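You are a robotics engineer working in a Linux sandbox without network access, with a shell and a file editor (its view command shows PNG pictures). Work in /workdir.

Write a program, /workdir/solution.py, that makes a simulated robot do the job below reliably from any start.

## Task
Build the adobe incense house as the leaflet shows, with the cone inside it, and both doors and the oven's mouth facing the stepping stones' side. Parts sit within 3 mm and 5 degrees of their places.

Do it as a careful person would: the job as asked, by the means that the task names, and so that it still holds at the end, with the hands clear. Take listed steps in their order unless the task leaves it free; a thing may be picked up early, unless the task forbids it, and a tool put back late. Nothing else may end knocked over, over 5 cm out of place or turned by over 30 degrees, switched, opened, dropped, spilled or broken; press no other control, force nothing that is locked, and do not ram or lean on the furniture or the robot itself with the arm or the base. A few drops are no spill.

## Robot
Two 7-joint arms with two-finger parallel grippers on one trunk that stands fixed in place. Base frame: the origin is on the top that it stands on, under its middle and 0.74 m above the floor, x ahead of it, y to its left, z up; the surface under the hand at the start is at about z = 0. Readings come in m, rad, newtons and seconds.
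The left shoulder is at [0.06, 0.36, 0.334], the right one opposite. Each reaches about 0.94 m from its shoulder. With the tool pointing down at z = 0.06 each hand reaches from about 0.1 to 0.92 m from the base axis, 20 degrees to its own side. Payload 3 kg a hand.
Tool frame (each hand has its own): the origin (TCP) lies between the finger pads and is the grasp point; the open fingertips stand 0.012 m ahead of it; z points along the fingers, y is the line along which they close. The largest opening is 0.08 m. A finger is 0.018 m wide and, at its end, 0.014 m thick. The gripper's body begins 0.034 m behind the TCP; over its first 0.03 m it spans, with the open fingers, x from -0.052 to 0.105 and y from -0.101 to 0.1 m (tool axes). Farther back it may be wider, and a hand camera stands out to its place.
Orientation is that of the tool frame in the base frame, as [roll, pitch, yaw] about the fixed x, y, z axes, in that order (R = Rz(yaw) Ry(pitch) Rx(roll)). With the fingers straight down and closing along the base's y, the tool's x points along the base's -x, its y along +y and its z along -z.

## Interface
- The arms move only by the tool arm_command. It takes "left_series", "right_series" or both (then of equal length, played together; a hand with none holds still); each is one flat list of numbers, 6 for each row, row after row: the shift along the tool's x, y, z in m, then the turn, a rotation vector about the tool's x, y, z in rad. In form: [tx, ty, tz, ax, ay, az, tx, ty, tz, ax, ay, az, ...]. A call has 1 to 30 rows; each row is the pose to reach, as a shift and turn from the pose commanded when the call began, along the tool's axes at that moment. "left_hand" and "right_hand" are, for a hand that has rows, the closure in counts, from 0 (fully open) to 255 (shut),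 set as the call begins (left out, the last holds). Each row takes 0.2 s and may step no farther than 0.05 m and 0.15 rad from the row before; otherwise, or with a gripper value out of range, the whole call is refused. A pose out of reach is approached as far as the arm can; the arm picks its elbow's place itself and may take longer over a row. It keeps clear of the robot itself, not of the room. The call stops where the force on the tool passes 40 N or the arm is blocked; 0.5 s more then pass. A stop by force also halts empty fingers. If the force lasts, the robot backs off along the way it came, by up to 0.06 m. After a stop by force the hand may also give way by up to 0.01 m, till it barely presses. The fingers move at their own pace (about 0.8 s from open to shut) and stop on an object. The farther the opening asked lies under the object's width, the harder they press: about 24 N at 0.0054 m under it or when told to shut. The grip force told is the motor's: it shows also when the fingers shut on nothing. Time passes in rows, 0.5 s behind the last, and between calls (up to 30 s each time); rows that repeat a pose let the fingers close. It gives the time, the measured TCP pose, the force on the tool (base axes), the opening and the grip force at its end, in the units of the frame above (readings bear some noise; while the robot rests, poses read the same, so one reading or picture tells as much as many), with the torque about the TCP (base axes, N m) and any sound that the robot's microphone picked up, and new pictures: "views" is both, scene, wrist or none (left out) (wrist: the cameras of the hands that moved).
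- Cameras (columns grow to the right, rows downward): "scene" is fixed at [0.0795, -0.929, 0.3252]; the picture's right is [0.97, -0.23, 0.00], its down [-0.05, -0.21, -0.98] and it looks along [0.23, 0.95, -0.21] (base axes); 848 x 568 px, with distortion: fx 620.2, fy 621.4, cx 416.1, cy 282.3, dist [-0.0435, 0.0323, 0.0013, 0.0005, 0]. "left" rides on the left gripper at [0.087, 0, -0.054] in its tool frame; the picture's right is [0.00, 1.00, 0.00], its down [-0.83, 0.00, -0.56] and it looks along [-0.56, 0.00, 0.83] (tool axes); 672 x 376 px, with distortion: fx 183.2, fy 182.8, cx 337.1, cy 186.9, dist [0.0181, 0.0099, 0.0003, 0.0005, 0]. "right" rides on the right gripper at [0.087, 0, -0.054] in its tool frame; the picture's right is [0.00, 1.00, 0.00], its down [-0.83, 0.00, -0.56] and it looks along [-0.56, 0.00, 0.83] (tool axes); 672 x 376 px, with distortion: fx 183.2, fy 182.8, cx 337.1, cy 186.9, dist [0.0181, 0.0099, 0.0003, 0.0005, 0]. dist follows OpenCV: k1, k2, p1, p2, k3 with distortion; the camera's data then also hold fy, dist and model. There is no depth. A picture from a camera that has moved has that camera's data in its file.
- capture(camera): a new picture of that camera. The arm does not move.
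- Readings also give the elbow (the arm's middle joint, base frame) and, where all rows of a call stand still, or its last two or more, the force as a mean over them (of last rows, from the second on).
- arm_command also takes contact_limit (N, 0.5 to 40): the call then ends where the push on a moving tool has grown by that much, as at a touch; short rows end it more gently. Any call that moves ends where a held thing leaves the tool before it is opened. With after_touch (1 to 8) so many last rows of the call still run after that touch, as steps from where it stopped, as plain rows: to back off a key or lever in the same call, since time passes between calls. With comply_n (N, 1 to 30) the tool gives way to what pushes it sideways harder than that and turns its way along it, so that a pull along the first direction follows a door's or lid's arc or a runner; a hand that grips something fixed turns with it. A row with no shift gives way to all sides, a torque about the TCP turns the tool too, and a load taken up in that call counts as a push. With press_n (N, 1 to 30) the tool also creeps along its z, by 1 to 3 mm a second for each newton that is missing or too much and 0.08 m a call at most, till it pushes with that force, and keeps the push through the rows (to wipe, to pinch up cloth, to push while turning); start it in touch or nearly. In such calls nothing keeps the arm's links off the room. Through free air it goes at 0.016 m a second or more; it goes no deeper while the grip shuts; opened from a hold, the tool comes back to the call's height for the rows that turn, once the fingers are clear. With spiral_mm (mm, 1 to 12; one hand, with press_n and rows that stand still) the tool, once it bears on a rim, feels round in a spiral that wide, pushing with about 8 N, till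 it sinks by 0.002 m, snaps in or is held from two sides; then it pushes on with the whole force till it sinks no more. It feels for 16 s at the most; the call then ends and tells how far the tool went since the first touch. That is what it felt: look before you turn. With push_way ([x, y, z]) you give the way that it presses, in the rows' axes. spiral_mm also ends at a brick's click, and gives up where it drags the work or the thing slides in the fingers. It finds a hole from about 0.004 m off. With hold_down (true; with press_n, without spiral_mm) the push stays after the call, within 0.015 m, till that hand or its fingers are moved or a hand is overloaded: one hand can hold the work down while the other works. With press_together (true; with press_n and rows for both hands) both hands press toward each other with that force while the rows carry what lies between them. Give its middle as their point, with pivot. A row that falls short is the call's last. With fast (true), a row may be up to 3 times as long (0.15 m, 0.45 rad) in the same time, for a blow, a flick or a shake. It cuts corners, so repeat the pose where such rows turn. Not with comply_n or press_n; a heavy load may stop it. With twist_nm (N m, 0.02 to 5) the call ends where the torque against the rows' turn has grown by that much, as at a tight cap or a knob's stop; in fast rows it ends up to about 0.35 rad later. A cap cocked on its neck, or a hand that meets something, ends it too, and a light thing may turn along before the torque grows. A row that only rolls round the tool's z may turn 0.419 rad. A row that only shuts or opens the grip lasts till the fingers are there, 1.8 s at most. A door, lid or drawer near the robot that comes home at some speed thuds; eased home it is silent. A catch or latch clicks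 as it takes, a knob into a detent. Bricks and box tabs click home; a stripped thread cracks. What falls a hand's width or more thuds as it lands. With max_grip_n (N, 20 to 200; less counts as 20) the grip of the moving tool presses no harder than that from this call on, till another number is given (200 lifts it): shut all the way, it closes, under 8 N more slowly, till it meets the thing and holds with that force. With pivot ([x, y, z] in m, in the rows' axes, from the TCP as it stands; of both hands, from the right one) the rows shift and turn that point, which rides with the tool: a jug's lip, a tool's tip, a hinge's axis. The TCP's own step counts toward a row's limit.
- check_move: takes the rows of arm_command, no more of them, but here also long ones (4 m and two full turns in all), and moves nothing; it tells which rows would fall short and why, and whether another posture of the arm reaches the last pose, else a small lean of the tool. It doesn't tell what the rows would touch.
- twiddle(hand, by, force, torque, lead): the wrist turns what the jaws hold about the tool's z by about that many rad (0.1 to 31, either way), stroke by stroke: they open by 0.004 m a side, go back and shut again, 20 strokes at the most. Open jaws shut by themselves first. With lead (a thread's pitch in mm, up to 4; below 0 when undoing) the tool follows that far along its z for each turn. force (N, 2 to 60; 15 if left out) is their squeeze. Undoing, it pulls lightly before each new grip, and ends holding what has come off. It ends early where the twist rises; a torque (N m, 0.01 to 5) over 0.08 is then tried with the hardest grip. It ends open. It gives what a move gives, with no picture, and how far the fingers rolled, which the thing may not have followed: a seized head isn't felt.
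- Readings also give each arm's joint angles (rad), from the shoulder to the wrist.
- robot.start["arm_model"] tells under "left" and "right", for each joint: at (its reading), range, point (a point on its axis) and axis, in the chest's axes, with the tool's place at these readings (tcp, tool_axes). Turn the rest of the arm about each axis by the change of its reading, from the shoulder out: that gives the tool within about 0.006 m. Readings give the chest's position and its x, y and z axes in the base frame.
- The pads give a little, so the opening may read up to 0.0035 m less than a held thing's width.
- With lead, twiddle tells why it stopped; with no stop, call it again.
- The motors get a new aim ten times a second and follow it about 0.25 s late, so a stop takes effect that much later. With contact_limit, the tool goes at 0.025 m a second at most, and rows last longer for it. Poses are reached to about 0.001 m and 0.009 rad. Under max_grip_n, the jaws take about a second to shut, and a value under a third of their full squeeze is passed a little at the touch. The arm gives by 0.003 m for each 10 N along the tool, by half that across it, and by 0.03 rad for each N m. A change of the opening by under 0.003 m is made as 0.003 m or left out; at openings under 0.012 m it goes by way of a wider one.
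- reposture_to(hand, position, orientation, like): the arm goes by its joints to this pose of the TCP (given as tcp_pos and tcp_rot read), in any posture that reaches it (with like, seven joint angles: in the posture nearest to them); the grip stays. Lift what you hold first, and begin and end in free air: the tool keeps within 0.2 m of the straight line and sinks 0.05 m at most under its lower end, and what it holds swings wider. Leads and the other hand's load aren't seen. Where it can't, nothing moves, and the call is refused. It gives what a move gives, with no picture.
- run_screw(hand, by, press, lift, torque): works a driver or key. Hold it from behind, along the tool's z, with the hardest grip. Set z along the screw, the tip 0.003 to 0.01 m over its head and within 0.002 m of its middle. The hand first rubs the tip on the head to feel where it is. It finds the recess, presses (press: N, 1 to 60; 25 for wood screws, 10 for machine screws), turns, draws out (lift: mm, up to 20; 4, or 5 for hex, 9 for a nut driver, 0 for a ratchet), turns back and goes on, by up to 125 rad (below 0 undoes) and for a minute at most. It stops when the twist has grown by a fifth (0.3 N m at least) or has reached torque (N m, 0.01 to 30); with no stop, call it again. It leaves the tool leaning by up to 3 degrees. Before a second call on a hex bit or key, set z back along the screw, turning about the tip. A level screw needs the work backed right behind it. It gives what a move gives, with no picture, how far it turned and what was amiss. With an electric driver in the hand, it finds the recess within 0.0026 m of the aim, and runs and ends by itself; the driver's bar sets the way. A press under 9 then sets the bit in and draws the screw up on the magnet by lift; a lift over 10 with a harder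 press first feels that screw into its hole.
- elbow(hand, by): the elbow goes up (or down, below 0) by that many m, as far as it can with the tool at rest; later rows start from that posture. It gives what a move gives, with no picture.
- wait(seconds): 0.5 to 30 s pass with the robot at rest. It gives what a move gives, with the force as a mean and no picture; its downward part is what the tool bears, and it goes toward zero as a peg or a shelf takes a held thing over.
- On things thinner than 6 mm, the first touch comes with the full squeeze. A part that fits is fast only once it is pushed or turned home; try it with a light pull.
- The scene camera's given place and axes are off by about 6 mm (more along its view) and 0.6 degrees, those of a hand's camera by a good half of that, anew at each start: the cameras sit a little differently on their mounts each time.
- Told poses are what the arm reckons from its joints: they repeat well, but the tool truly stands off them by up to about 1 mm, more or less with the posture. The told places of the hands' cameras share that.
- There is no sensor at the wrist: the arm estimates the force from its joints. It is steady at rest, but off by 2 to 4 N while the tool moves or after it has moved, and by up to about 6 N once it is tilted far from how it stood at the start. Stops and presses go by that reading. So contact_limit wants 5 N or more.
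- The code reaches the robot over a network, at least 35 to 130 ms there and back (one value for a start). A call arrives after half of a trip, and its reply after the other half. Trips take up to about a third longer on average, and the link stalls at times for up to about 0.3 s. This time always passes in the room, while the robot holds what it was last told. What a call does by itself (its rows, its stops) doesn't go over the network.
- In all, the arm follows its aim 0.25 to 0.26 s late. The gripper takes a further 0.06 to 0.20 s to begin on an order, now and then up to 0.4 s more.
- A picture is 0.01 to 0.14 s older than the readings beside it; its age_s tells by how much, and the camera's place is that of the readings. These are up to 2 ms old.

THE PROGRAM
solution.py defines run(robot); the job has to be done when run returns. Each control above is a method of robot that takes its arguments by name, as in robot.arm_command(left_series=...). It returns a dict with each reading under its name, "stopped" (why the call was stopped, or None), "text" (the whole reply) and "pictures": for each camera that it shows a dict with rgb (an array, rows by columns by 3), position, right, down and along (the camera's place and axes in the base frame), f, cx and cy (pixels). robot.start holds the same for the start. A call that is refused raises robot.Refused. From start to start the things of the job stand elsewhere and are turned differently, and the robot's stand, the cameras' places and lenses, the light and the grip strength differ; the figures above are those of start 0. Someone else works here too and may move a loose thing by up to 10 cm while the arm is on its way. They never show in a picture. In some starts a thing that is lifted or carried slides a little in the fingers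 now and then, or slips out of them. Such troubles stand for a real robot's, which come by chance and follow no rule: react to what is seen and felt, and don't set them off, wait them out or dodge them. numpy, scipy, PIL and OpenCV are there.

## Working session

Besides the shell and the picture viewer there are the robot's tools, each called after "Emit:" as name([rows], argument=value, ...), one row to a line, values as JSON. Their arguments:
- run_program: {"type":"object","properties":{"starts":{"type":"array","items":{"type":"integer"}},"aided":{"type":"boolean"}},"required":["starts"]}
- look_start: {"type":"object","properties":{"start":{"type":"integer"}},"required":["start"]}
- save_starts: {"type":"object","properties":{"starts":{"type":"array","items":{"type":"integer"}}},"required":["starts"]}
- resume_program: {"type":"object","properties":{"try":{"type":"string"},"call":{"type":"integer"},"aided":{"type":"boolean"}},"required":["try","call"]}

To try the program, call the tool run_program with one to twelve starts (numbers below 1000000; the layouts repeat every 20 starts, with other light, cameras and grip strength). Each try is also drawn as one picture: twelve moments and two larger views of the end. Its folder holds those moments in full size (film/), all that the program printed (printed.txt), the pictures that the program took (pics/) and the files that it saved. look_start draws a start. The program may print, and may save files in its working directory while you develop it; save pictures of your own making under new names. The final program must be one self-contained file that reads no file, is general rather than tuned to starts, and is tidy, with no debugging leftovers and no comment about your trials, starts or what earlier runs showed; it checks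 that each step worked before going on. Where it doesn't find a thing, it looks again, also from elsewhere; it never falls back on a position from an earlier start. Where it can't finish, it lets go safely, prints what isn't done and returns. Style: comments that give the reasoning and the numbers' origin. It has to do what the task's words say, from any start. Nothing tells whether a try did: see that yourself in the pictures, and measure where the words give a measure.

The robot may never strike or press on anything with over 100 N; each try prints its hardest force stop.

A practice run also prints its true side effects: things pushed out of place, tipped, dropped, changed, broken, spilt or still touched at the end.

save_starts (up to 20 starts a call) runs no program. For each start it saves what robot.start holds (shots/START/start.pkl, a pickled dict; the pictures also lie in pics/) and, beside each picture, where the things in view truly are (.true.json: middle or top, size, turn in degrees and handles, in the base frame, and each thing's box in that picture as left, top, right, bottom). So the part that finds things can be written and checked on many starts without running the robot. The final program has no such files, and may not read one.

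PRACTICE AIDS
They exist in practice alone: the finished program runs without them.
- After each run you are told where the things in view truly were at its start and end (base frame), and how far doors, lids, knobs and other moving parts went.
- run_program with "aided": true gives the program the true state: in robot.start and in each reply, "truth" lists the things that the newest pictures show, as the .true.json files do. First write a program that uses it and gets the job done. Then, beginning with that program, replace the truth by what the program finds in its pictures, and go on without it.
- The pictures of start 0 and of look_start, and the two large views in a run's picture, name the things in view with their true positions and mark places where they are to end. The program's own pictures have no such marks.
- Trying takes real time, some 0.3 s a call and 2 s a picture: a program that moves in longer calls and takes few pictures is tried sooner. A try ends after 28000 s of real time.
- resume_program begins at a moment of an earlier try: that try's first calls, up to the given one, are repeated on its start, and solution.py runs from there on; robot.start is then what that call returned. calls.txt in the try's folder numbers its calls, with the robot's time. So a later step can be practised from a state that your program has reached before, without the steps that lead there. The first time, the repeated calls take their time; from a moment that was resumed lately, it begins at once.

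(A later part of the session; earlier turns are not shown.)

```bash
cd /workdir && cat src/i_job.py
```

```text
# ----------------------------------------------------------------------------
# The job
# ----------------------------------------------------------------------------

# Stances (x, y, z, heading, pitch; m and degrees) from which the left hand's camera covers its half of
# the work area, mirrored for the right. The second round sees it from other sides.
SURVEYS = [[(0.42, 0.47, 0.27, 0, -15), (0.45, 0.28, 0.27, 0, -25), (0.45, 0.09, 0.27, 0, -25),
            (0.27, 0.06, 0.2, 0, -30), (0.29, 0.2, 0.2, -20, -30), (0.36, 0.33, 0.2, -80, -10)],
           [(0.38, 0.42, 0.22, 40, -15), (0.36, 0.22, 0.22, 60, -15), (0.36, 0.02, 0.2, -30, -25),
            (0.3, 0.0, 0.2, -160, -5), (0.34, 0.2, 0.2, -140, -5), (0.38, 0.4, 0.22, -120, -5)]]
# A hand camera's mount is off by some millimetres and about half a degree.
MOUNT_SPREAD = np.r_[[5 * MM] * 3, [0.5 * DEG] * 3]
# Tries at a seat: twice where it is seen, then a play's width aside (mm along and across the hand's heading).
NUDGES = [(0, 0), (0, 0), (-0.8, 0), (0.8, 0), (0, 0.8), (0, -0.8), (-1.6, 0), (1.6, 0)]


class Load:
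    """A part in a hand.

    Its pose there is known best from where it stood. The hand's camera cannot tell distance
    to better than a millimetre, so its pictures serve only to follow a change."""

    def __init__(self, part, arm, grasp, at, view, others):
        self.part, self.arm, self.grasp = part, arm, grasp
        self.origin = part.at, part.base
        self.at = self.seen = at  # In the tool's frame: where it is, and where pictures make it seem to be.
        self.trusted = True
        # It swivels about the middle of what the pads cover.
        pad = np.mgrid[-9:10, :1, -6:11].reshape(3, -1).T * MM
        covered = part.shape.contains(apply(inverse(at), pad + (0, grasp.width / 2 - 1.5 * MM, 0)))
        self.pinch = pose(pad[covered].mean(0) if covered.any() else (0, 0, 0))
        self.seen, support = self.fitted(view, others, 3 * MM)
        print("     held", f"{support:.2f}", show(self.seen @ inverse(self.at)))  # DEV
        if support < 0.5:
            raise Trouble(f"the {part.name} does not lie in the hand as it should")

    def stance_for(self, goal):
        return stance_of(goal @ inverse(self.at), self.arm.stance[3])

    def fitted(self, view, others, play, drop=0.0, swivel=0.0):
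        """The pose in the tool's frame that fits the view, from a start that much lower and turned, and its support."""
        frame = view.tool @ self.pinch @ pose((0, 0, drop), (0, swivel, 0))
        trial = self.part.moved(frame @ inverse(self.pinch) @ self.seen)
        freedom = Freedom([trial], frame, (play, 0.3 * MM, play), np.array([0.4, 6, 0.4]) * DEG)
        fit([view], [freedom], others)
        return inverse(view.tool) @ trial.at, freedom.support

    def track(self, view, others):
        """Follow the part if it has swivelled or slid; gives the change, in the tool's frame."""
        swivelled, _ = self.fitted(view, others, 0)
        slid, support = self.fitted(view, others, 3 * MM)
        for drop, swivel in itertools.product((0, 5 * MM, 10 * MM), (0, -15 * DEG, 15 * DEG)):
            if support < 0.8:
                slid, support = max((slid, support), self.fitted(view, others, 3 * MM, drop, swivel), key=lambda both: both[1])
        points = visible_outline(view, self.part.moved(view.tool @ slid), others)[0]
        if support < 0.5 or not len(points):
            self.trusted = False
            raise Trouble(f"the {self.part.name} does not lie in the hand as it should")
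        pixels = np.array([view.project(apply(view.tool @ at, points)) for at in (self.seen, swivelled, slid)])
        by_swivel, by_slide = np.sqrt((np.diff(pixels, axis=0) ** 2).sum(2).mean(1))
        # A change of background moves an outline by up to a pixel.
        seen = slid if by_slide > 1.3 else swivelled if by_swivel > 1 else self.seen
        change = seen @ inverse(self.seen)
        print(f"     track #{view.number} {len(points)} {support:.2f} px {by_swivel:.1f} {by_slide:.1f}", show(slid @ inverse(self.seen)), "" if seen is self.seen else "MOVED " + show(change))  # DEV
        self.at, self.seen = change @ self.at, seen
        self.part.at = view.tool @ self.at
        return change


class Builder:
    def __init__(self, robot):
        self.arms = [Arm(robot, hand) for hand in SIDE]
        self.world = World()
        self.load = None
        self.lean = 0.0  # Of the line along which a hand has come down.

    # ---- Getting an overview

    def park_at_start(self):
        """Up and away from the leaflets, then aside; the arm that is already farther aside goes first."""
        for arm in sorted(self.arms, key=lambda arm: -arm.side * arm.stance[1]):
            up = raised(arm.stance, arm.home[2])
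            arm.go(up, stance(0.45, *up[1:]), arm.home)
            arm.settle_home()

    def load_of(self, arm):
        return self.load if self.load and self.load.arm is arm else None

    def find_way(self, arm, end, onward=()):
        """A route that is clear of all things and that the arm can follow, and go on from; or None."""
        load = self.load_of(arm)
        obstacles = Obstacles(self.world.apart_from([load.part] if load else []))
        routes = obstacles.routes(arm.stance, end, arm.opening, load and load.part.moved(load.at))
        return next((way for way in itertools.islice(routes, 4) if arm.can_follow(way + list(onward))), None)

    def go_home(self, arm):
        way = self.find_way(arm, arm.home)
        if not way:
            # From above the leaflets the joints can take their own way.
            way = [raised(arm.stance, 0.14), in_corridor(raised(arm.stance, 0.2), 0.36)]
            way.append(raised(way[-1], arm.home[2]))
        arm.go(*way)
        arm.settle_home()

    def sweep(self, arm, stops):
        views = []
        for x, y, z, heading, pitch in stops:
            arm.go(stance(x, y * arm.side, z, heading * arm.side * DEG, pitch * DEG))
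            views.append(arm.look())
        return views

    def calibrate(self, arm, views):
        """Find the plinth, and by three close views of it the camera's true mount; gives those views."""
        _, rough = propose([Overview(view) for view in views], [make("plinth", np.eye(4))], [],
                           WORK_AREA, np.arange(0, 360, 6) * DEG, 1)[0]

        def solve(some_views, at):
            freedom = Freedom([make("plinth", at)], at, (15 * MM, 15 * MM, 0.15 * MM), (0.15 * DEG, 0.15 * DEG, 6 * DEG))
            fit(some_views, [freedom], reaches=(12, 8, 6, 4, 3, 2, 2), mount_spread=MOUNT_SPREAD)
            return freedom.support, freedom.things[0].at, arm.mount.error

        guesses = []
        for at in (rough, rough @ flat_pose(0, 0, np.pi)):
            arm.mount.error = np.eye(4)
            guesses.append(solve(nearest_views(views, [make("plinth", at)], [], 4) or views, at))
        support, at, arm.mount.error = max(guesses, key=lambda guess: guess[0])
        if support < 0.75:
            return None
        # Over the plinth's middle the hand is clear of all else, if the plinth is well away from the leaflets.
        x, y = np.clip(at[0, 3], 0.19, 0.32), at[1, 3] * arm.side
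        arm.go(stance(x, at[1, 3], 0.18, 40 * DEG * arm.side))
        close = self.sweep(arm, [(x, y, 0.1, heading, 0) for heading in (40, -50, -140)])
        arm.go(raised(arm.stance, 0.2))
        support = solve(close, at)[0]
        print("  calibrated", arm.hand, f"{support:.2f}", show(arm.mount.error))  # DEV
        return close if support > 0.85 else None

    def first_survey(self):
        views = []
        for arm in self.arms:
            for attempt in range(4):
                own = self.sweep(arm, SURVEYS[attempt // 2])
                close = self.calibrate(arm, own)
                arm.go(stance(0.42, 0.3 * arm.side, 0.3), arm.home)
                arm.settle_home()
                if close:
                    views += own + close
                    break
            else:
                raise Trouble("the plinth was not found")
        self.world.update(views)

    def survey(self, kind):
        """Look over the whole table again, from a second side too if the plinth or this kind of part is missing."""
        for stops in SURVEYS:
            views = []
            for arm in self.arms:
                if not self.load or arm is not self.load.arm:
                    views += self.sweep(arm, stops)
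                    self.go_home(arm)
            self.world.update(views, self.load and self.load.part)
            if self.world.plinth.found and (self.load or self.world.loose(kind)):
                return

    def learn_heading(self, part):
        """Look at the part from the side where its front should be, till that is certain; tells whether it is."""
        # The oven's mouth is its only mark, and has to be seen from close by to be measured.
        sure = part.heading_known or (self.world.judge_heading(part) and part.name != "oven")
        sides = []
        while not sure:
            front = yaw_of(part.at) - np.pi / 2
            untried = [side for side in front + np.array([0, 120, -120, 60, -60, 180]) * DEG
                       if all(abs(wrap(side - other)) > 35 * DEG for other in sides)]
            if not untried:
                return False
            sides.append(untried[0])
            plan = plan_look(self.arms, part, untried[0], self.world)
            if plan:
                arm, way = plan
                arm.grip(FULL_OPENING)
                arm.go(*way[:-1])
                view = arm.look()
                self.world.measure([view], part, False)
                self.world.check_surroundings(view, part)
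                if arm.feel(way[-1], 5 * MM):
                    raise Trouble(f"the hand met something beside the {part.name}")
                part.views.append(arm.look())
                self.world.measure(part.views[-1:], part, False)
                sure = self.world.judge_heading(part)
                if sure and part.name == "oven":
                    toward_eye = apply(inverse(part.at), part.views[-1].eye)
                    sure = abs(np.arctan2(toward_eye[0], -toward_eye[1])) < 65 * DEG
                    self.world.measure(part.views[-1:], part)
                arm.go(way[-2])
                self.go_home(arm)
        part.heading_known = True
        return True

    # ---- Taking a part

    def blockers(self, parts):
        """The loose parts without any one of which a hand could get at one of these, nearest first."""
        world = self.world
        others = [other for kind in HOLDS for other in world.loose(kind) if other not in parts]
        pairs = [(np.linalg.norm(other.centre - part.centre), part, other) for part in parts for other in others]
        for distance, part, other in sorted(pairs, key=lambda pair: pair[0]):
            if distance < 0.2:
                options = [len(pick_options(self.arms, part, Obstacles(world.apart_from(gone)))) for gone in ([part], [part, other])]
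                if options[1] > options[0]:
                    yield other

    def fetch(self, seat):
        """Take a part for the seat; failing a hold that serves there, take it, or what hems it in, to set it aside."""
        world = self.world
        parts = world.loose(seat.kind)
        if not parts or not world.plinth.found:
            raise Trouble(f"the {seat.kind if world.plinth.found else 'plinth'} was not found")
        plan = all(map(self.learn_heading, parts)) and plan_transfer(self.arms, parts, world.goals(seat), world)
        for choice in itertools.chain([parts], ([other] for other in self.blockers(parts))):
            plan = plan or plan_transfer(self.arms, choice, world.free_spots(choice[0]), world)
            if plan:
                return self.take(*plan)
        raise Trouble(f"no arm can take the {seat.kind} where it stands")

    def take(self, part, arm, grasp, way):
        def target():
            return stance_of(part.at @ grasp.tool, arm.stance[3])

        world, with_heading = self.world, part.name not in SEEM_ROUND
        arm.grip(grasp.wide)
        arm.go(*way)
        view = arm.look()
        world.measure([view], part, with_heading)
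        world.check_surroundings(view, part)
        hover, lift = grasp.hover(target()), target() + part.lift * RISE
        if not arm.can_follow([hover, target(), lift, grasp.hover(lift)]):
            raise Trouble(f"the {part.name} is out of the {arm.hand} arm's reach")
        self.lean = grasp.lean
        arm.go(hover)
        if arm.feel(target(), 5 * MM):
            raise Trouble(f"the hand met something on its way down to the {part.name}")
        world.measure([view, arm.look()], part, with_heading)
        arm.trim(target())
        # Closing centres the part between the pads; the rest of the offset stays. The shadow at a part's
        # foot makes it seem 0.3 mm farther from the camera than it is.
        off = (inverse(arm.tool) @ part.at @ grasp.tool)[:3, 3] * (1, 0, 1) + (0.3 * MM, 0, 0)
        arm.grip(0)
        print("   grip", part.name, arm.opening, arm.reply[arm.hand + "_grip_force"], arm.reply[arm.hand + "_wrist_force"])  # DEV
        # The pads give by up to 3.5 mm.
        if not -4.5 * MM < arm.opening - grasp.width < 2 * MM:
            raise Trouble(f"the fingers closed to {arm.opening / MM:.1f} mm on the {part.name}")
        self.load = Load(part, arm, grasp, pose(off) @ inverse(grasp.tool), arm.look(), world.apart_from([part]))
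        part.base, part.views = None, []
        arm.go(arm.stance + part.lift * RISE, step=4 * MM)
        arm.go(grasp.hover(arm.stance), step=20 * MM)
        self.lean = 0.0

    # ---- Setting a part down

    def carry(self, goals):
        """Bring the load over the easiest of some goals; gives that goal's number, or None if none is in reach."""
        load, arm = self.load, self.load.arm
        placing = Placing(goals, Obstacles(self.world.apart_from([load.part])))
        options = list(placing.options(arm, inverse(load.at), load.grasp.loose))
        attempts = Attempts([cost + abs(place[3] - arm.stance[3]) / np.pi for cost, _, place in options], 12)
        for attempt in attempts:
            _, number, place = options[attempt]
            way = self.find_way(arm, over_place(load, place, self.world), [place])
            if way:
                arm.go(*way)
                return number
            attempts.shun([arm] * len(options), [option[2] for option in options])
        return None

    def line_up(self, seat=None):
        """Measure how the load lies in the hand, and where its seat is; gives the view and the load's change."""
        load, world = self.load, self.world
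        view = load.arm.look()
        change = load.track(view, world.apart_from([load.part]))
        if seat:
            world.measure_house(view)
            # Lower down, the load may be pushing the guides aside.
            if load.part.at[2, 3] > world.goal(seat)[2, 3] + seat.depth:
                world.measure_guides(view, seat)
        return view, change

    def bring_over(self, seat):
        """Carry the load over its seat; gives the turn with which it goes in, or None if it cannot be set in from this hold."""
        for _ in range(3):
            number = self.carry(self.world.goals(seat))
            if number is None:
                break
            if np.allclose(self.line_up(seat)[1], np.eye(4)):
                return seat.turns[number]
        return None

    def seat_load(self, seat, turn):
        """Lower the load into its seat, and where it catches on the rim, raise it and try a little aside."""
        load, arm, world = self.load, self.load.arm, self.world

        def over_seat(height):
            aside = apply(flat_pose(0, 0, arm.stance[3]), (*nudge, 0)) * MM + world.plinth.at[:3, 1] * give_way
            return load.stance_for(pose(aside + (0, 0, height)) @ world.goal(seat) @ turn)

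        # A short wall goes down between the long ones, which topple if they are pushed 2 mm at the foot.
        # Higher up they only lean, so it stops twice to see that, and gives way.
        between_walls = seat.kind == "short wall"
        stops, nudges = ([30 * MM, 10 * MM], NUDGES[1:6]) if between_walls else ([], NUDGES[1:])
        nudge, give_way, upright, caught = NUDGES[0], 0.0, None, False
        height = seat.depth + 4 * MM
        arm.go(raised(over_seat(height), arm.stance[2]))
        if arm.feel(over_seat(height), 5 * MM):
            raise Trouble(f"the {seat.name} met something above its place")
        while nudges or not caught:
            view, change = self.line_up(seat)
            if caught:
                # The rim has tipped up the side that caught on it, if the part has swivelled at all.
                side = np.sign(change[0, 2]) * (abs(change[0, 2]) > 1.5 * DEG)
                nudge = nudges.pop(np.argmin([rank - 4 * side * along for rank, (along, _) in enumerate(nudges)]))
            if between_walls:
                spread = world.wall_spread(view)
                upright = spread if upright is None else upright
                lean = spread - upright
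                print("     lean", lean * 1000)  # DEV
                if lean.max() > 1 * MM:
                    give_way += (1, -1)[lean.argmax()] * (lean.max() * (height + 2 * MM) / (60 * MM) + 0.4 * MM)
            arm.trim(over_seat(height))
            aim = next((stop for stop in stops if stop < height - 5 * MM), -1.5 * MM)
            arm.feel(over_seat(aim), 2.5 * MM if aim > 0 else 1 * MM)
            left = arm.stance[2] - over_seat(0)[2]
            print(f"   lowered {seat.name}: {left / MM:.1f} mm left", nudge, f"{give_way / MM:.1f}")  # DEV
            if left < 1.5 * MM:
                return
            caught = left > aim + 3 * MM
            height = left + 3 * MM if caught else aim
            if caught:
                arm.go(over_seat(height), step=2 * MM)
        load.trusted = False
        raise Trouble(f"the {seat.name} does not go in")

    def let_go(self, at, base, lift):
        """Open the fingers, which lets the part settle to the pose `at`, and rise."""
        load, arm, part = self.load, self.load.arm, self.load.part
        part.at, part.level, part.base, part.lift = at, at[2, 3], base, lift
        arm.grip(load.grasp.loose)
        self.load = None
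        arm.go(arm.stance + 40 * MM * RISE, step=5 * MM)

    def set_aside(self):
        """Stand the load on open table, to be taken anew."""
        load, arm, part, world = self.load, self.load.arm, self.load.part, self.world
        goals = world.free_spots(part)
        number = self.carry(goals)
        if number is None:
            raise Trouble(f"there is no free spot for the {part.name}")
        goal = goals[number][1]
        if not world.is_bare([self.line_up()[0]], part, goal):
            raise Trouble(f"something is on the spot meant for the {part.name}")
        arm.feel(load.stance_for(lifted(goal, 8 * MM)), 5 * MM)
        self.line_up()
        arm.feel(load.stance_for(lifted(goal, -2 * MM)), 1 * MM)
        if arm.stance[2] - load.stance_for(goal)[2] > 3 * MM:
            raise Trouble(f"the {part.name} met something above the table")
        held = arm.tool @ load.at
        self.let_go(flat_pose(*held[:2, 3], yaw_of(held)), None, FREE_LIFT)
        part.heading_known &= part.name != "oven"
        part.views = [arm.look()]
        world.measure(part.views, part, part.name not in SEEM_ROUND)
        self.go_home(arm)

    def check_seat(self, view, seat, part, strict):
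        """Take the part as seated if the view shows it so; otherwise it stays loose, to be set in anew."""
        world = self.world
        world.measure_house(view, part)
        spin = 0 if part.name in SEEM_ROUND else 2
        freedom = Freedom([part], part.at @ pose(part.shape.centre), (2 * MM, 2 * MM, 0.3 * MM), np.array([1, 1, spin]) * DEG)
        fit([view], [freedom], world.apart_from([part]))
        record("seated", view, world, [freedom])  # DEV
        distance, angle = world.misfit(seat, part)
        print(f"   seated {seat.name}: {distance / MM:.1f} mm {angle / DEG:.1f} deg", show(inverse(world.plinth.at @ seat.at) @ part.at))  # DEV
        if freedom.support < 0.5:
            part.in_doubt = True
            raise Trouble(f"the {seat.name} is not seen in its place")
        # The task allows 3 mm and 5 degrees; the first tries leave a margin for the measurement's error.
        if distance < (2.3 if strict else 3) * MM and angle < (3.5 if strict else 5) * DEG:
            world.seated[seat.name] = part
        else:
            print(f"The {seat.name} sits {distance / MM:.1f} mm and {angle / DEG:.0f} degrees off; setting it in anew.")

    # ---- The leaflet's steps

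    def advance(self, seat, strict):
        """Take a part and set it in the seat, or else aside."""
        if not self.load:
            self.fetch(seat)
        load, arm, part = self.load, self.load.arm, self.load.part
        ready = part.name == seat.kind and part.heading_known and load.trusted
        turn = self.bring_over(seat) if ready else None
        if turn is None:
            return self.set_aside()
        self.seat_load(seat, turn)
        held = arm.tool @ load.at
        self.let_go(flat_pose(*held[:2, 3], yaw_of(held), self.world.goal(seat)[2, 3]), self.world.plinth, seat.depth + 5 * MM)
        self.check_seat(arm.look(), seat, part, strict)
        self.go_home(arm)

    def withdraw(self, arm):
        """Back out of wherever the hand is and go home, with the load if it is still there."""
        load = self.load_of(arm)
        if load and arm.opening < load.grasp.width - 4.5 * MM:
            print(f"The {load.part.name} has slipped out of the fingers.")
            load.part.at, load.part.base = load.origin
            load.part.in_doubt, self.load, load = True, None, None
        if np.linalg.norm(arm.stance[:3] - arm.home[:3]) > 0.02:
            arm.setbacks.append(arm.stance)
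            if not load and arm.reply[arm.hand + "_grip_force"] > 5:
                arm.grip(min(arm.opening + 8 * MM, FULL_OPENING))
            if arm.stance[2] < 0.17:
                low = arm.stance + FREE_LIFT * RISE
                arm.go(low, raised(low, max(0.11, low[2] + 0.02), self.lean), step=8 * MM)
            self.lean = 0.0
            self.go_home(arm)

    def open_seats(self):
        return [seat for seat in SEATS if seat.name not in self.world.seated]

    def build(self):
        self.park_at_start()
        self.first_survey()
        tries, troubled = dict.fromkeys(SEATS, 0), False
        while self.open_seats() and tries[self.open_seats()[0]] < 7:
            tries[self.open_seats()[0]] += 1
            print("==", self.open_seats()[0].name, max(arm.reply["time_s"] for arm in self.arms))  # DEV
            try:
                if troubled:
                    for arm in self.arms:
                        self.withdraw(arm)
                    self.survey(self.open_seats()[0].kind)
                seat, troubled = self.open_seats()[0], False
                self.advance(seat, tries[seat] < 3)
            except Trouble as trouble:
                print(f"Looking again: {trouble}.")
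                troubled = True

    def leave(self):
        """Put down what is still held, and take the hands away."""
        for _ in range(4):
            try:
                for arm in self.arms:
                    self.withdraw(arm)
                if self.load:
                    self.set_aside()
                return
            except Trouble as trouble:
                print(f"While clearing away: {trouble}.")


def run(robot):
    builder = Builder(robot)
    try:
        builder.build()
    except Trouble as trouble:
        print(f"Giving up: {trouble}.")
    builder.leave()
    missing = [seat.name for seat in builder.open_seats()]
    print("Not done: " + ", ".join(missing) + "." if missing else "The house is built.")
```

```bash
cd /workdir && cat dev/hook.py; ls dev runs | head -150
```

```text
# ---------------- development only
import pickle, time, traceback, builtins, re
np.set_printoptions(precision=1, suppress=True, linewidth=200, floatmode="fixed", sign=" ")
RECORDS = []
def show(a):
    a = np.asarray(a)
    v = np.r_[a[:3, 3] * 1000, Rotation.from_matrix(a[:3, :3]).as_rotvec() / DEG] if a.ndim == 2 else np.r_[a[:3] * 1000, a[3:] / DEG]
    return "[" + " ".join(f"{x:.1f}" for x in v) + "]"
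def show_check(hand, rows, reply):
    t = reply[hand + " hand would fall short"]; m = re.search(r"\(row (\d+): ([^;]*); ([^;]*)", t)
    print("   check:", hand, f"{m.group(1)}/{len(rows)}", show(rows[int(m.group(1)) - 1]), m.group(2), m.group(3)) if m else print("   check:", t)
def record(tag, view, world, freedoms):
    print("    ", tag, f"#{view.number}" if view is not None else "", *[f"| {f.things[0].name} {f.seen:.0f} {f.support:.2f} {show(f.total)}" for f in freedoms])
    if view is not None:
        RECORDS.append((tag, view.number, [(i.name, i.at.copy(), None if i.base is None else i.base.name) for i in world.items if i.found], [[i.name for i in f.things] for f in freedoms]))
LOG = []
def print(*a):
    LOG.append(" ".join(str(x) for x in a))
VIEWS = []
_view_init = View.__init__
def _init(self, reply, hand, mount):
    _view_init(self, reply, hand, mount)
    self.number = len(VIEWS)
    r = dict(reply); p = dict(r["pictures"][hand]); p["rgb"] = cv2.imencode(".png", p["rgb"])[1]; r["pictures"] = {hand: p}
    VIEWS.append((hand, r))
View.__init__ = _init
_Builder_init = Builder.__init__
def _binit(self, robot):
    _Builder_init(self, robot); globals()["B"] = self
Builder.__init__ = _binit
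CALLS = []
class Spy:
    def __init__(self, robot): self._r = robot
    def __getattr__(self, name):
        f = getattr(self._r, name)
        if name in ("start", "Refused"): return f
        def g(**k):
            r = f(**k); CALLS.append((name, len(LOG), k, {a: b for a, b in r.items() if a != "pictures"}))
            if r.get("stopped") or any("sound" in a or "heard" in a for a in r): print("      call", len(CALLS), name, r.get("stopped"), [(a, r[a]) for a in r if "sound" in a or "heard" in a])
            return r
        return g
_run = run
def run(robot):
    t0 = time.time()
    try:
        _run(Spy(robot))
    except Exception:
        print("CRASH " + traceback.format_exc())
    finally:
        pickle.dump((VIEWS, RECORDS, {a.hand: (a.mount.told, a.mount.error) for a in B.arms}), open("rec.pkl", "wb"))
        pickle.dump(CALLS, open("calls.pkl", "wb"))
        open("log.txt", "w").write("\n".join(LOG) + "\n")
        builtins.print("real", round(time.time() - t0), "cpu", round(time.process_time()), "seated", len(B.world.seated), "troubles", [l[15:] for l in LOG if l.startswith("Looking again")][:6], [l[:80] for l in LOG if l.startswith(("Not done", "CRASH"))])
dev:
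ba.py
cache.pkl
col.pkl
col.py
col2.py
dl.py
e1.py
e2.py
e3.py
e4.py
e5.py
err.py
hook.py
layouts.pkl
mkcache.py
pfit.pkl
plan_dry.py
pshapes.py
res.py
res2.py
rl.py
sfit.py
slide.py
sp.py
src_v1
src_v2
src_v3
t1.py
t10.py
t11.py
t12.py
t13.py
t14.py
t15.py
t16.py
t17.py
t18.py
t19.py
t2.py
t20.py
t21.py
t22.py
t23.py
t24.py
t3.py
t30.py
t31.py
t32.py
t33.py
t34.py
t35.py
t4.py
t40.py
t5.py
t6.py
t7.py
t8.py
t9.py
tl.py
vlib.py
x1.py
x2.py
x3.py
x4.py
x5.py
x6.py
xarm.py
xlib.py
xlib2.py

runs:
002_start3
003_start3
004_start0
005_start1
006_start1
007_start13
007_start14
007_start2
007_start7
008_start0
008_start10
008_start4
009_start21
009_start23
009_start25
009_start26
009_start28
009_start29
009_start31
009_start32
009_start35
009_start36
009_start37
009_start38
010_start1
011_start0
011_start1
012_start0
012_start1
012_start2
012_start4
012_start5
012_start6
013_start5
014_start5
015_start1
015_start3
015_start4
015_start5
015_start7
015_start8
016_start5
017_start2
018_start2
019_start2
020_start40
020_start42
020_start49
020_start50
020_start53
020_start59
```

View /workdir/start0/pics/000_scene.png

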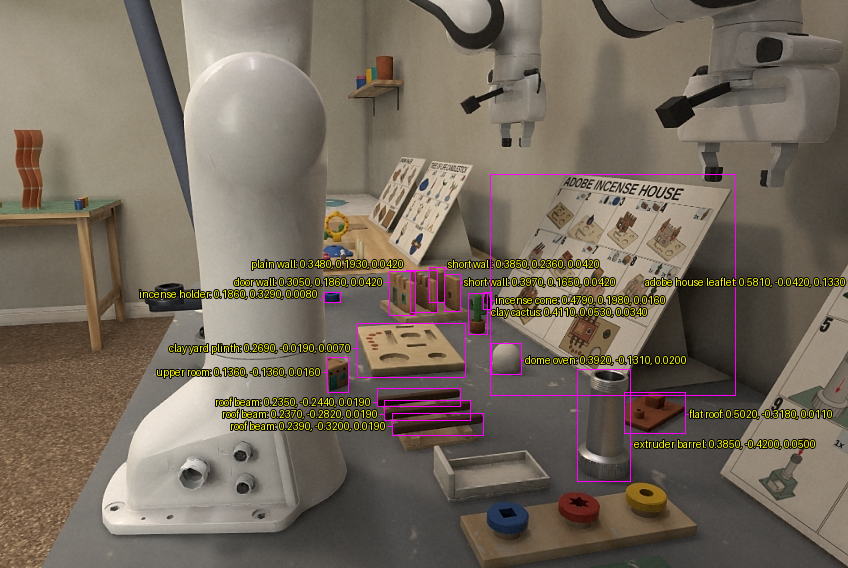

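```bash
cd /workdir && cat dev/rl.py dev/sp.py dev/tl.py dev/err.py dev/dl.py dev/plan_dry.py dev/t17.py; ls runs/020_start50 | head -30; ls runs/020_start50/film; head -c 1500 runs/020_start50/calls.txt
```

```text
exec(open('/workdir/dev/dl.py').read())
exec(open('/workdir/dev/hook.py').read().split('def record')[0])
class Rec:
    def __init__(s,d):
        s.VIEWS,s.R,M=pickle.load(open(glob.glob(f'/workdir/runs/{d}*/rec.pkl')[0],'rb')); s.M={}
        for h,(a,b) in M.items():
            m=Mount.__new__(Mount); m.told,m.error=a,b; s.M[h]=m
    def view(s,n):
        h,r=s.VIEWS[n]; r=dict(r); p=dict(r['pictures'][h]); p['rgb']=cv2.imdecode(p['rgb'],1); r['pictures']={h:p}
        v=View(r,h,s.M[h]); v.reply=r; return v
    def things(s,k): return [make(n,at.copy()) for n,at,b in s.R[k][2]]
    def find(s,tag): return [k for k,r in enumerate(s.R) if tag in r[0]]
    def pic(s,k,scale=2,crop=None,only=None):
        T=s.things(k); names=only or sum(s.R[k][3],[])
        return draw(s.view(s.R[k][1]),[t for t in T if t.name in names],[t for t in T if t.name not in names],scale,crop)
exec(open('/workdir/dev/rl.py').read())
r=Rec(sys.argv[1]); ims=[]
crop=eval(os.environ.get('CROP','(520,440)')); sc=float(os.environ.get('SC',2))
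for n in sys.argv[2:]:
    raw=n.endswith('r'); n=int(n.rstrip('r')); ks=[k for k,x in enumerate(r.R) if x[1]==n]
    if ks and not raw: ims.append(r.pic(ks[-1],sc,crop))
    else:
        im=draw(r.view(n),[],[],sc); c=eval(os.environ.get('AT','(336,250)'))
        ims.append(cv2.getRectSubPix(im,crop,(c[0]*sc,c[1]*sc)))
sheet(ims,min(len(ims),int(os.environ.get('COLS',3))))
import pickle,sys,glob,numpy as np
C=pickle.load(open(glob.glob(f'/workdir/runs/{sys.argv[1]}/calls.pkl')[0],'rb')); last={}
for i,c in enumerate(C):
    for t in c[3].get('truth',[]) if isinstance(c[3].get('truth'),list) else c[3].get('truth',{}).get('things',[]):
        if any(n in t['name'] for n in sys.argv[2:]):
            k=(t['name'],tuple(t['centre']),t['yaw'],t.get('tilt'))
            if k not in last: last[k]=1; print(i+1,'line',c[1],c[0],*k)
# estimate minus truth of the held part against the plinth, at each 'house' record; in the hand's heading frame (x along heading)
exec(open('/workdir/dev/dl.py').read())
NAME={v[0]:k for k,v in KIND.items()}
rows=[]
for d in sys.argv[1:]:
  for f in sorted(glob.glob(f'/workdir/runs/{d}/calls.pkl')):
    C=pickle.load(open(f,'rb')); VIEWS,R,M=pickle.load(open(f.replace('calls','rec'),'rb'))
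    caps=[c for c in C if c[0]=='capture']; seen=set()
    for tag,n,items,_ in R:
        h,r=VIEWS[n]
        if tag!='house' or r[h+'_grip_force']<5: continue
        T=caps[n][3]['truth']; T=T if isinstance(T,list) else T['things']
        tool=tool_pose(r,h); P=[a for k,a,b in items if k=='plinth'][0]
        k,at=min([(k,a) for k,a,b in items if b is None and k in HOLDS],key=lambda x:np.linalg.norm(apply(x[1],SHAPES[x[0]].centre)-tool[:3,3]))
        t=[t for t in T if t['name']==NAME[k]]; tp=[t for t in T if 'plinth' in t['name']]
        if not t or not tp: continue
        t=min(t,key=lambda t:np.linalg.norm(np.array(t['centre'])-tool[:3,3]))
        e=(apply(at,SHAPES[k].centre)-apply(P,(0,0,0.007)))-(np.array(t['centre'])-tp[0]['centre']); ep=apply(P,(0,0,0.007))-tp[0]['centre']
        s=stance_of(tool,0); Rm=flat_pose(0,0,-s[3])[:3,:3]
        key=(k,round(s[0],2),round(s[1],2))
        if key in seen and not os.environ.get('ALL'): continue
        seen.add(key)
        print(f.split('/')[-2],f'#{n:<4}{k:11}{h:6} pitch {s[4]/DEG:4.0f} err',Rm@e*1000,'plinth',Rm@ep*1000,f"tilt {tilt_of(at)/DEG:.0f}/{t['tilt']}")
import os,glob,pickle,sys,json,time
for f in sorted(glob.glob('/workdir/src/*.py')): exec(compile(open(f).read(),f,'exec'))
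np.set_printoptions(precision=1,suppress=True,linewidth=200,floatmode="fixed",sign=" ")
def vec(T): return np.r_[T[:3,3]*1000,Rotation.from_matrix(T[:3,:3]).as_rotvec()/DEG]
def draw(view,things,others=(),scale=2,crop=None,gain=1.2,edges=True):
    im=cv2.resize(np.clip(view.rgb[...,::-1]*float(gain),0,255).astype('uint8'),None,fx=scale,fy=scale,interpolation=cv2.INTER_CUBIC)
    allp=[]
    for t in things:
        o=visible_outline(view,t,[u for u in list(things)+list(others) if u is not t])
        if not len(o[0]): continue
        px=view.project(apply(t.at,o[0])); n,tg,w=measure_edges(view,t,o,2); allp.append(px)
        for p,q,ww in zip(px,tg,w):
            ok=ww>0 and np.linalg.norm(p-q)<1.3
            cv2.circle(im,tuple(int(round(v*16)) for v in (p+0.5)*scale-0.5),10 if scale<3 else 16,(0,255,0) if ok else (255,0,255),-1,cv2.LINE_AA,4)
    if crop:
        c=np.vstack(allp) if allp else np.array([[336,188.]]); c=(c.min(0)+c.max(0))/2*scale
        im=cv2.getRectSubPix(im,crop,tuple(np.round(c)+0.5))
    return im
def sheet(ims,n,name='/workdir/pics/a.png'):
    ims=list(ims)+[np.zeros_like(ims[0])]*(-len(ims)%n)
    cv2.imwrite(name,np.vstack([np.hstack(ims[k:k+n]) for k in range(0,len(ims),n)]))
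def truth_of(L):
    T={}
    for l in L:
        for t in l[2].get('truth',[]): T[(t['name'],tuple(t['centre']))]=t
    return list(T.values())
MS=np.r_[[5*MM]*3,[0.5*DEG]*3]; SS=np.r_[[0.3*MM]*3,[0.05*DEG]*3]
def calibrate_log(L,M=None,verbose=False):
    t=[t for t in truth_of(L) if 'plinth' in t['name']][0]
    M={h:Mount([r for _,hh,r in L if hh==h and h in r['pictures']][0],h) for h in SIDE}; out={}
    for h in SIDE:
        V=[View(r,hh,M[hh]) for tag,hh,r in L if tag in('calib','clay yard plinth') and hh==h and hh in r['pictures']]
        P=Thing('plinth',PLINTH,flat_pose(*t['centre'][:2],t['yaw']*DEG))
        fr=Freedom([P],P.at,(0.01,0.01,0.0007),(0.15*DEG,0.15*DEG,0.1)); fit(V,[fr],reaches=(16,12,8,6,4,3,2,2),mount_spread=MS)
        out[h]=(V,P,fr)
        if verbose: print(h,vec(M[h].error),fr.total*([1000]*3+[57.3]*3),fr.seen,round(fr.support,2))
    return M,out
def ortho(v,T,o,ex,ey,ur,vr,res,grid=5,gain=1.3):
    us=np.arange(ur[0],ur[1],res); vs=np.arange(vr[1],vr[0],-res)
    u,w=np.meshgrid(us,vs); P=np.array(o)+u[...,None]*np.array(ex)+w[...,None]*np.array(ey)
    uv=v.project(apply(T,P*MM)).astype('f'); im=cv2.remap(np.ascontiguousarray(v.rgb[...,::-1]),uv[...,0],uv[...,1],cv2.INTER_CUBIC)
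    im=np.clip(im*gain,0,255).astype('uint8'); ov=im.copy()
    for g in np.arange(np.ceil(ur[0]/grid),ur[1]/grid)*grid:
        x=int(round((g-ur[0])/res)); cv2.line(ov,(x,0),(x,im.shape[0]),(255,255,0) if g%10==0 else (128,128,128),1)
    for g in np.arange(np.ceil(vr[0]/grid),vr[1]/grid)*grid:
        y=int(round((vr[1]-g)/res)); cv2.line(ov,(0,y),(im.shape[1],y),(255,255,0) if g%10==0 else (128,128,128),1)
    im=cv2.addWeighted(im,0.75,ov,0.25,0)
    for g in np.arange(np.ceil(ur[0]/10),ur[1]/10)*10: cv2.putText(im,f'{g:.0f}',(int((g-ur[0])/res)+1,10),0,0.35,(0,255,255))
    for g in np.arange(np.ceil(vr[0]/10),vr[1]/10)*10: cv2.putText(im,f'{g:.0f}',(0,int((vr[1]-g)/res)-1),0,0.35,(0,255,255))
    return im
def tpose(t,z=0): return flat_pose(*t['centre'][:2],t['yaw']*DEG,z)
X_,Y_,Z_=np.eye(3)
def load(f,tags=None,calibrated=True):
    C=pickle.load(open('/workdir/dev/cache.pkl','rb')); L=pickle.load(open(f,'rb'))
    M={h:Mount([r for _,hh,r in L if hh==h and h in r['pictures']][0],h) for h in SIDE}
    if calibrated:
        for h in M: M[h].error=C[f][0][h]
    V=[]
    for tag,h,r in L:
        if h in r['pictures'] and (tags is None or tag in tags):
            v=View(r,h,M[h]); v.tag=tag; V.append(v)
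    return V,C[f][1]
LOGS=sorted(glob.glob('runs/00[789]_*/log.pkl'))
KIND={'clay yard plinth':('plinth',0,0),'door wall':('door wall',9,0),'plain wall':('plain wall',9,0),'short wall':('short wall',9,0),'roof beam':('beam',14,0),'flat roof':('roof',0,0),'upper room':('room',0,0),
'chimney pot':('chimney',0,0),'incense holder':('holder',0,0),'incense cone':('cone',0,0),'dome oven':('oven',0,0),'clay cactus':('cactus',0,0),'slotted drying block':('rack',0,0),'ribbed drying board':('board',0,90),
'extruder barrel':('barrel',0,0),'adobe house leaflet':('leaflet',0,90),'extruder leaflet':('leaflet',0,90)}
def scene(T):
    S=[]
    for t in T:
        if t['name'] in KIND:
            k,z,a=KIND[t['name']]; at=tpose(t,z*MM)@flat_pose(0,0,a*DEG)
            S.append(make(k,at@flat_pose(-0.0965,0) if k=='leaflet' else at))
    return S
PLINTH=SHAPES['plinth']

def dry(robot, T, arms, only=None):
    w = World(); S = scene(T)
    for it in w.items:
        m = [t for t in S if t.name == it.name]
        if m: it.at = m[0].at; it.found = True; S.remove(m[0])
    w.is_bare = lambda views, part, at: at[1, 3] > -0.27
    def stage(parts, seat):
        goals = w.free_spots(parts[0]); p = plan_transfer(arms, parts, goals, w)
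        if p:
            o = min(Placing(goals, Obstacles(w.apart_from([p[0]]))).options(p[1], p[2].tool, p[2].loose), key=lambda o: o[0]); p[0].at = goals[o[1]][1]
        return p
    for seat in SEATS:
        parts = w.loose(seat.kind); t0 = time.time()
        if not parts: print("  missing", seat.kind); w.seated[seat.name] = make(seat.kind, w.goal(seat)); continue
        p = plan_transfer(arms, parts, w.goals(seat), w)
        if not p:
            print("  NO DIRECT PLAN", seat.name, round(time.time() - t0))
            p = stage(parts, seat)
            if not p: print("  NO PLAN AT ALL", seat.name, len(pick_options(arms, parts[0], Obstacles(w.apart_from(parts[:1])))))
            else:
                p = plan_transfer(arms, parts, w.goals(seat), w)
                if not p: print("  NO SECOND PLAN", seat.name)
        part = p[0] if p else parts[0]
        part.at = w.goal(seat); part.base = w.plinth; w.seated[seat.name] = part
exec(open('/workdir/dev/dl.py').read())
exec(open('/workdir/dev/hook.py').read().split('def record')[0])
exec(open('/workdir/dev/plan_dry.py').read())
class R:
    class Refused(Exception): pass
    def check_move(s,**k): return {}
LAY=pickle.load(open('dev/layouts.pkl','rb'))
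for st in map(int,sys.argv[1:]):
    r=R(); r.start=pickle.load(open(f'shots/{st}/start.pkl','rb')); arms=[Arm(r,h) for h in SIDE]
    for a in arms:
        t=tool_at(a.home); a.reply=dict(a.reply); a.reply[a.hand+'_tcp_pos']=t[:3,3]; a.reply[a.hand+'_tcp_rot']=Rotation.from_matrix(t[:3,:3]).as_euler('xyz')
    print('==',st); t0=time.time(); dry(r,LAY[st],arms); print(round(time.time()-t0),'s',flush=True)
calls.pkl
calls.txt
film
film.png
log.txt
pics
printed.txt
rec.pkl
solution.py
00_0s.png
01_36s.png
02_78s.png
03_107s.png
04_186s.png
05_264s.png
06_370s.png
07_523s.png
08_727s.png
09_850s.png
10_995s.png
11_1161s.png
1 5.4 s arm_command
2 6.1 s arm_command
3 7.7 s reposture_to
4 13.1 s arm_command
5 15.3 s reposture_to
6 18.6 s arm_command
7 19.7 s wait
8 19.7 s capture
9 21.8 s arm_command
10 22.8 s wait
11 22.9 s capture
12 24.9 s arm_command
13 25.9 s wait
14 26.0 s capture
15 28.1 s arm_command
16 29.1 s wait
17 29.2 s capture
18 31.1 s arm_command
19 32.1 s wait
20 32.2 s capture
21 35.4 s arm_command
22 36.5 s wait
23 36.5 s capture
24 45.7 s arm_command
25 47.2 s arm_command
26 48.3 s wait
27 48.3 s capture
28 52.3 s arm_command
29 53.4 s wait
30 53.4 s capture
31 57.4 s arm_command
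32 58.5 s wait
33 58.5 s capture
34 60.1 s arm_command
35 66.3 s arm_command
36 69.4 s arm_command
37 71.6 s reposture_to
38 75.0 s arm_command
39 76.0 s wait
40 76.1 s capture
41 78.1 s arm_command
42 79.1 s wait
43 79.2 s capture
44 81.2 s arm_command
45 82.2 s wait
46 82.3 s capture
47 84.3 s arm_command
48 85.3 s wait
49 85.4 s capture
50 87.2 s arm_command
51 88.2 s wait
52 88.3 s capture
53 91.3 s arm_command
54 92.3 s wait
55 92.4 s capture
56 100.7 s arm_command
57 102.1 s arm_command
58 103.1 s wait
59 103.2 s capture
60 107.2 s arm_command
61 108.2 s wait
62 108.3 s capture
63 112.3 s arm_command
64 113.3 s wait
65 113.4 s capture
66 115.0 s arm_command
67 121.2 s arm_command
68 124.4 s arm_command
69 127.0 s reposture_to
70 157.1 s check_move
71 157.2 s check_move
72 158.3 s arm_command
73 163.7 s arm_command
74 164.6 s arm_command
75 165.7 s wait
76 165.7 s capture
77 165.9 s check_move
78 1
```

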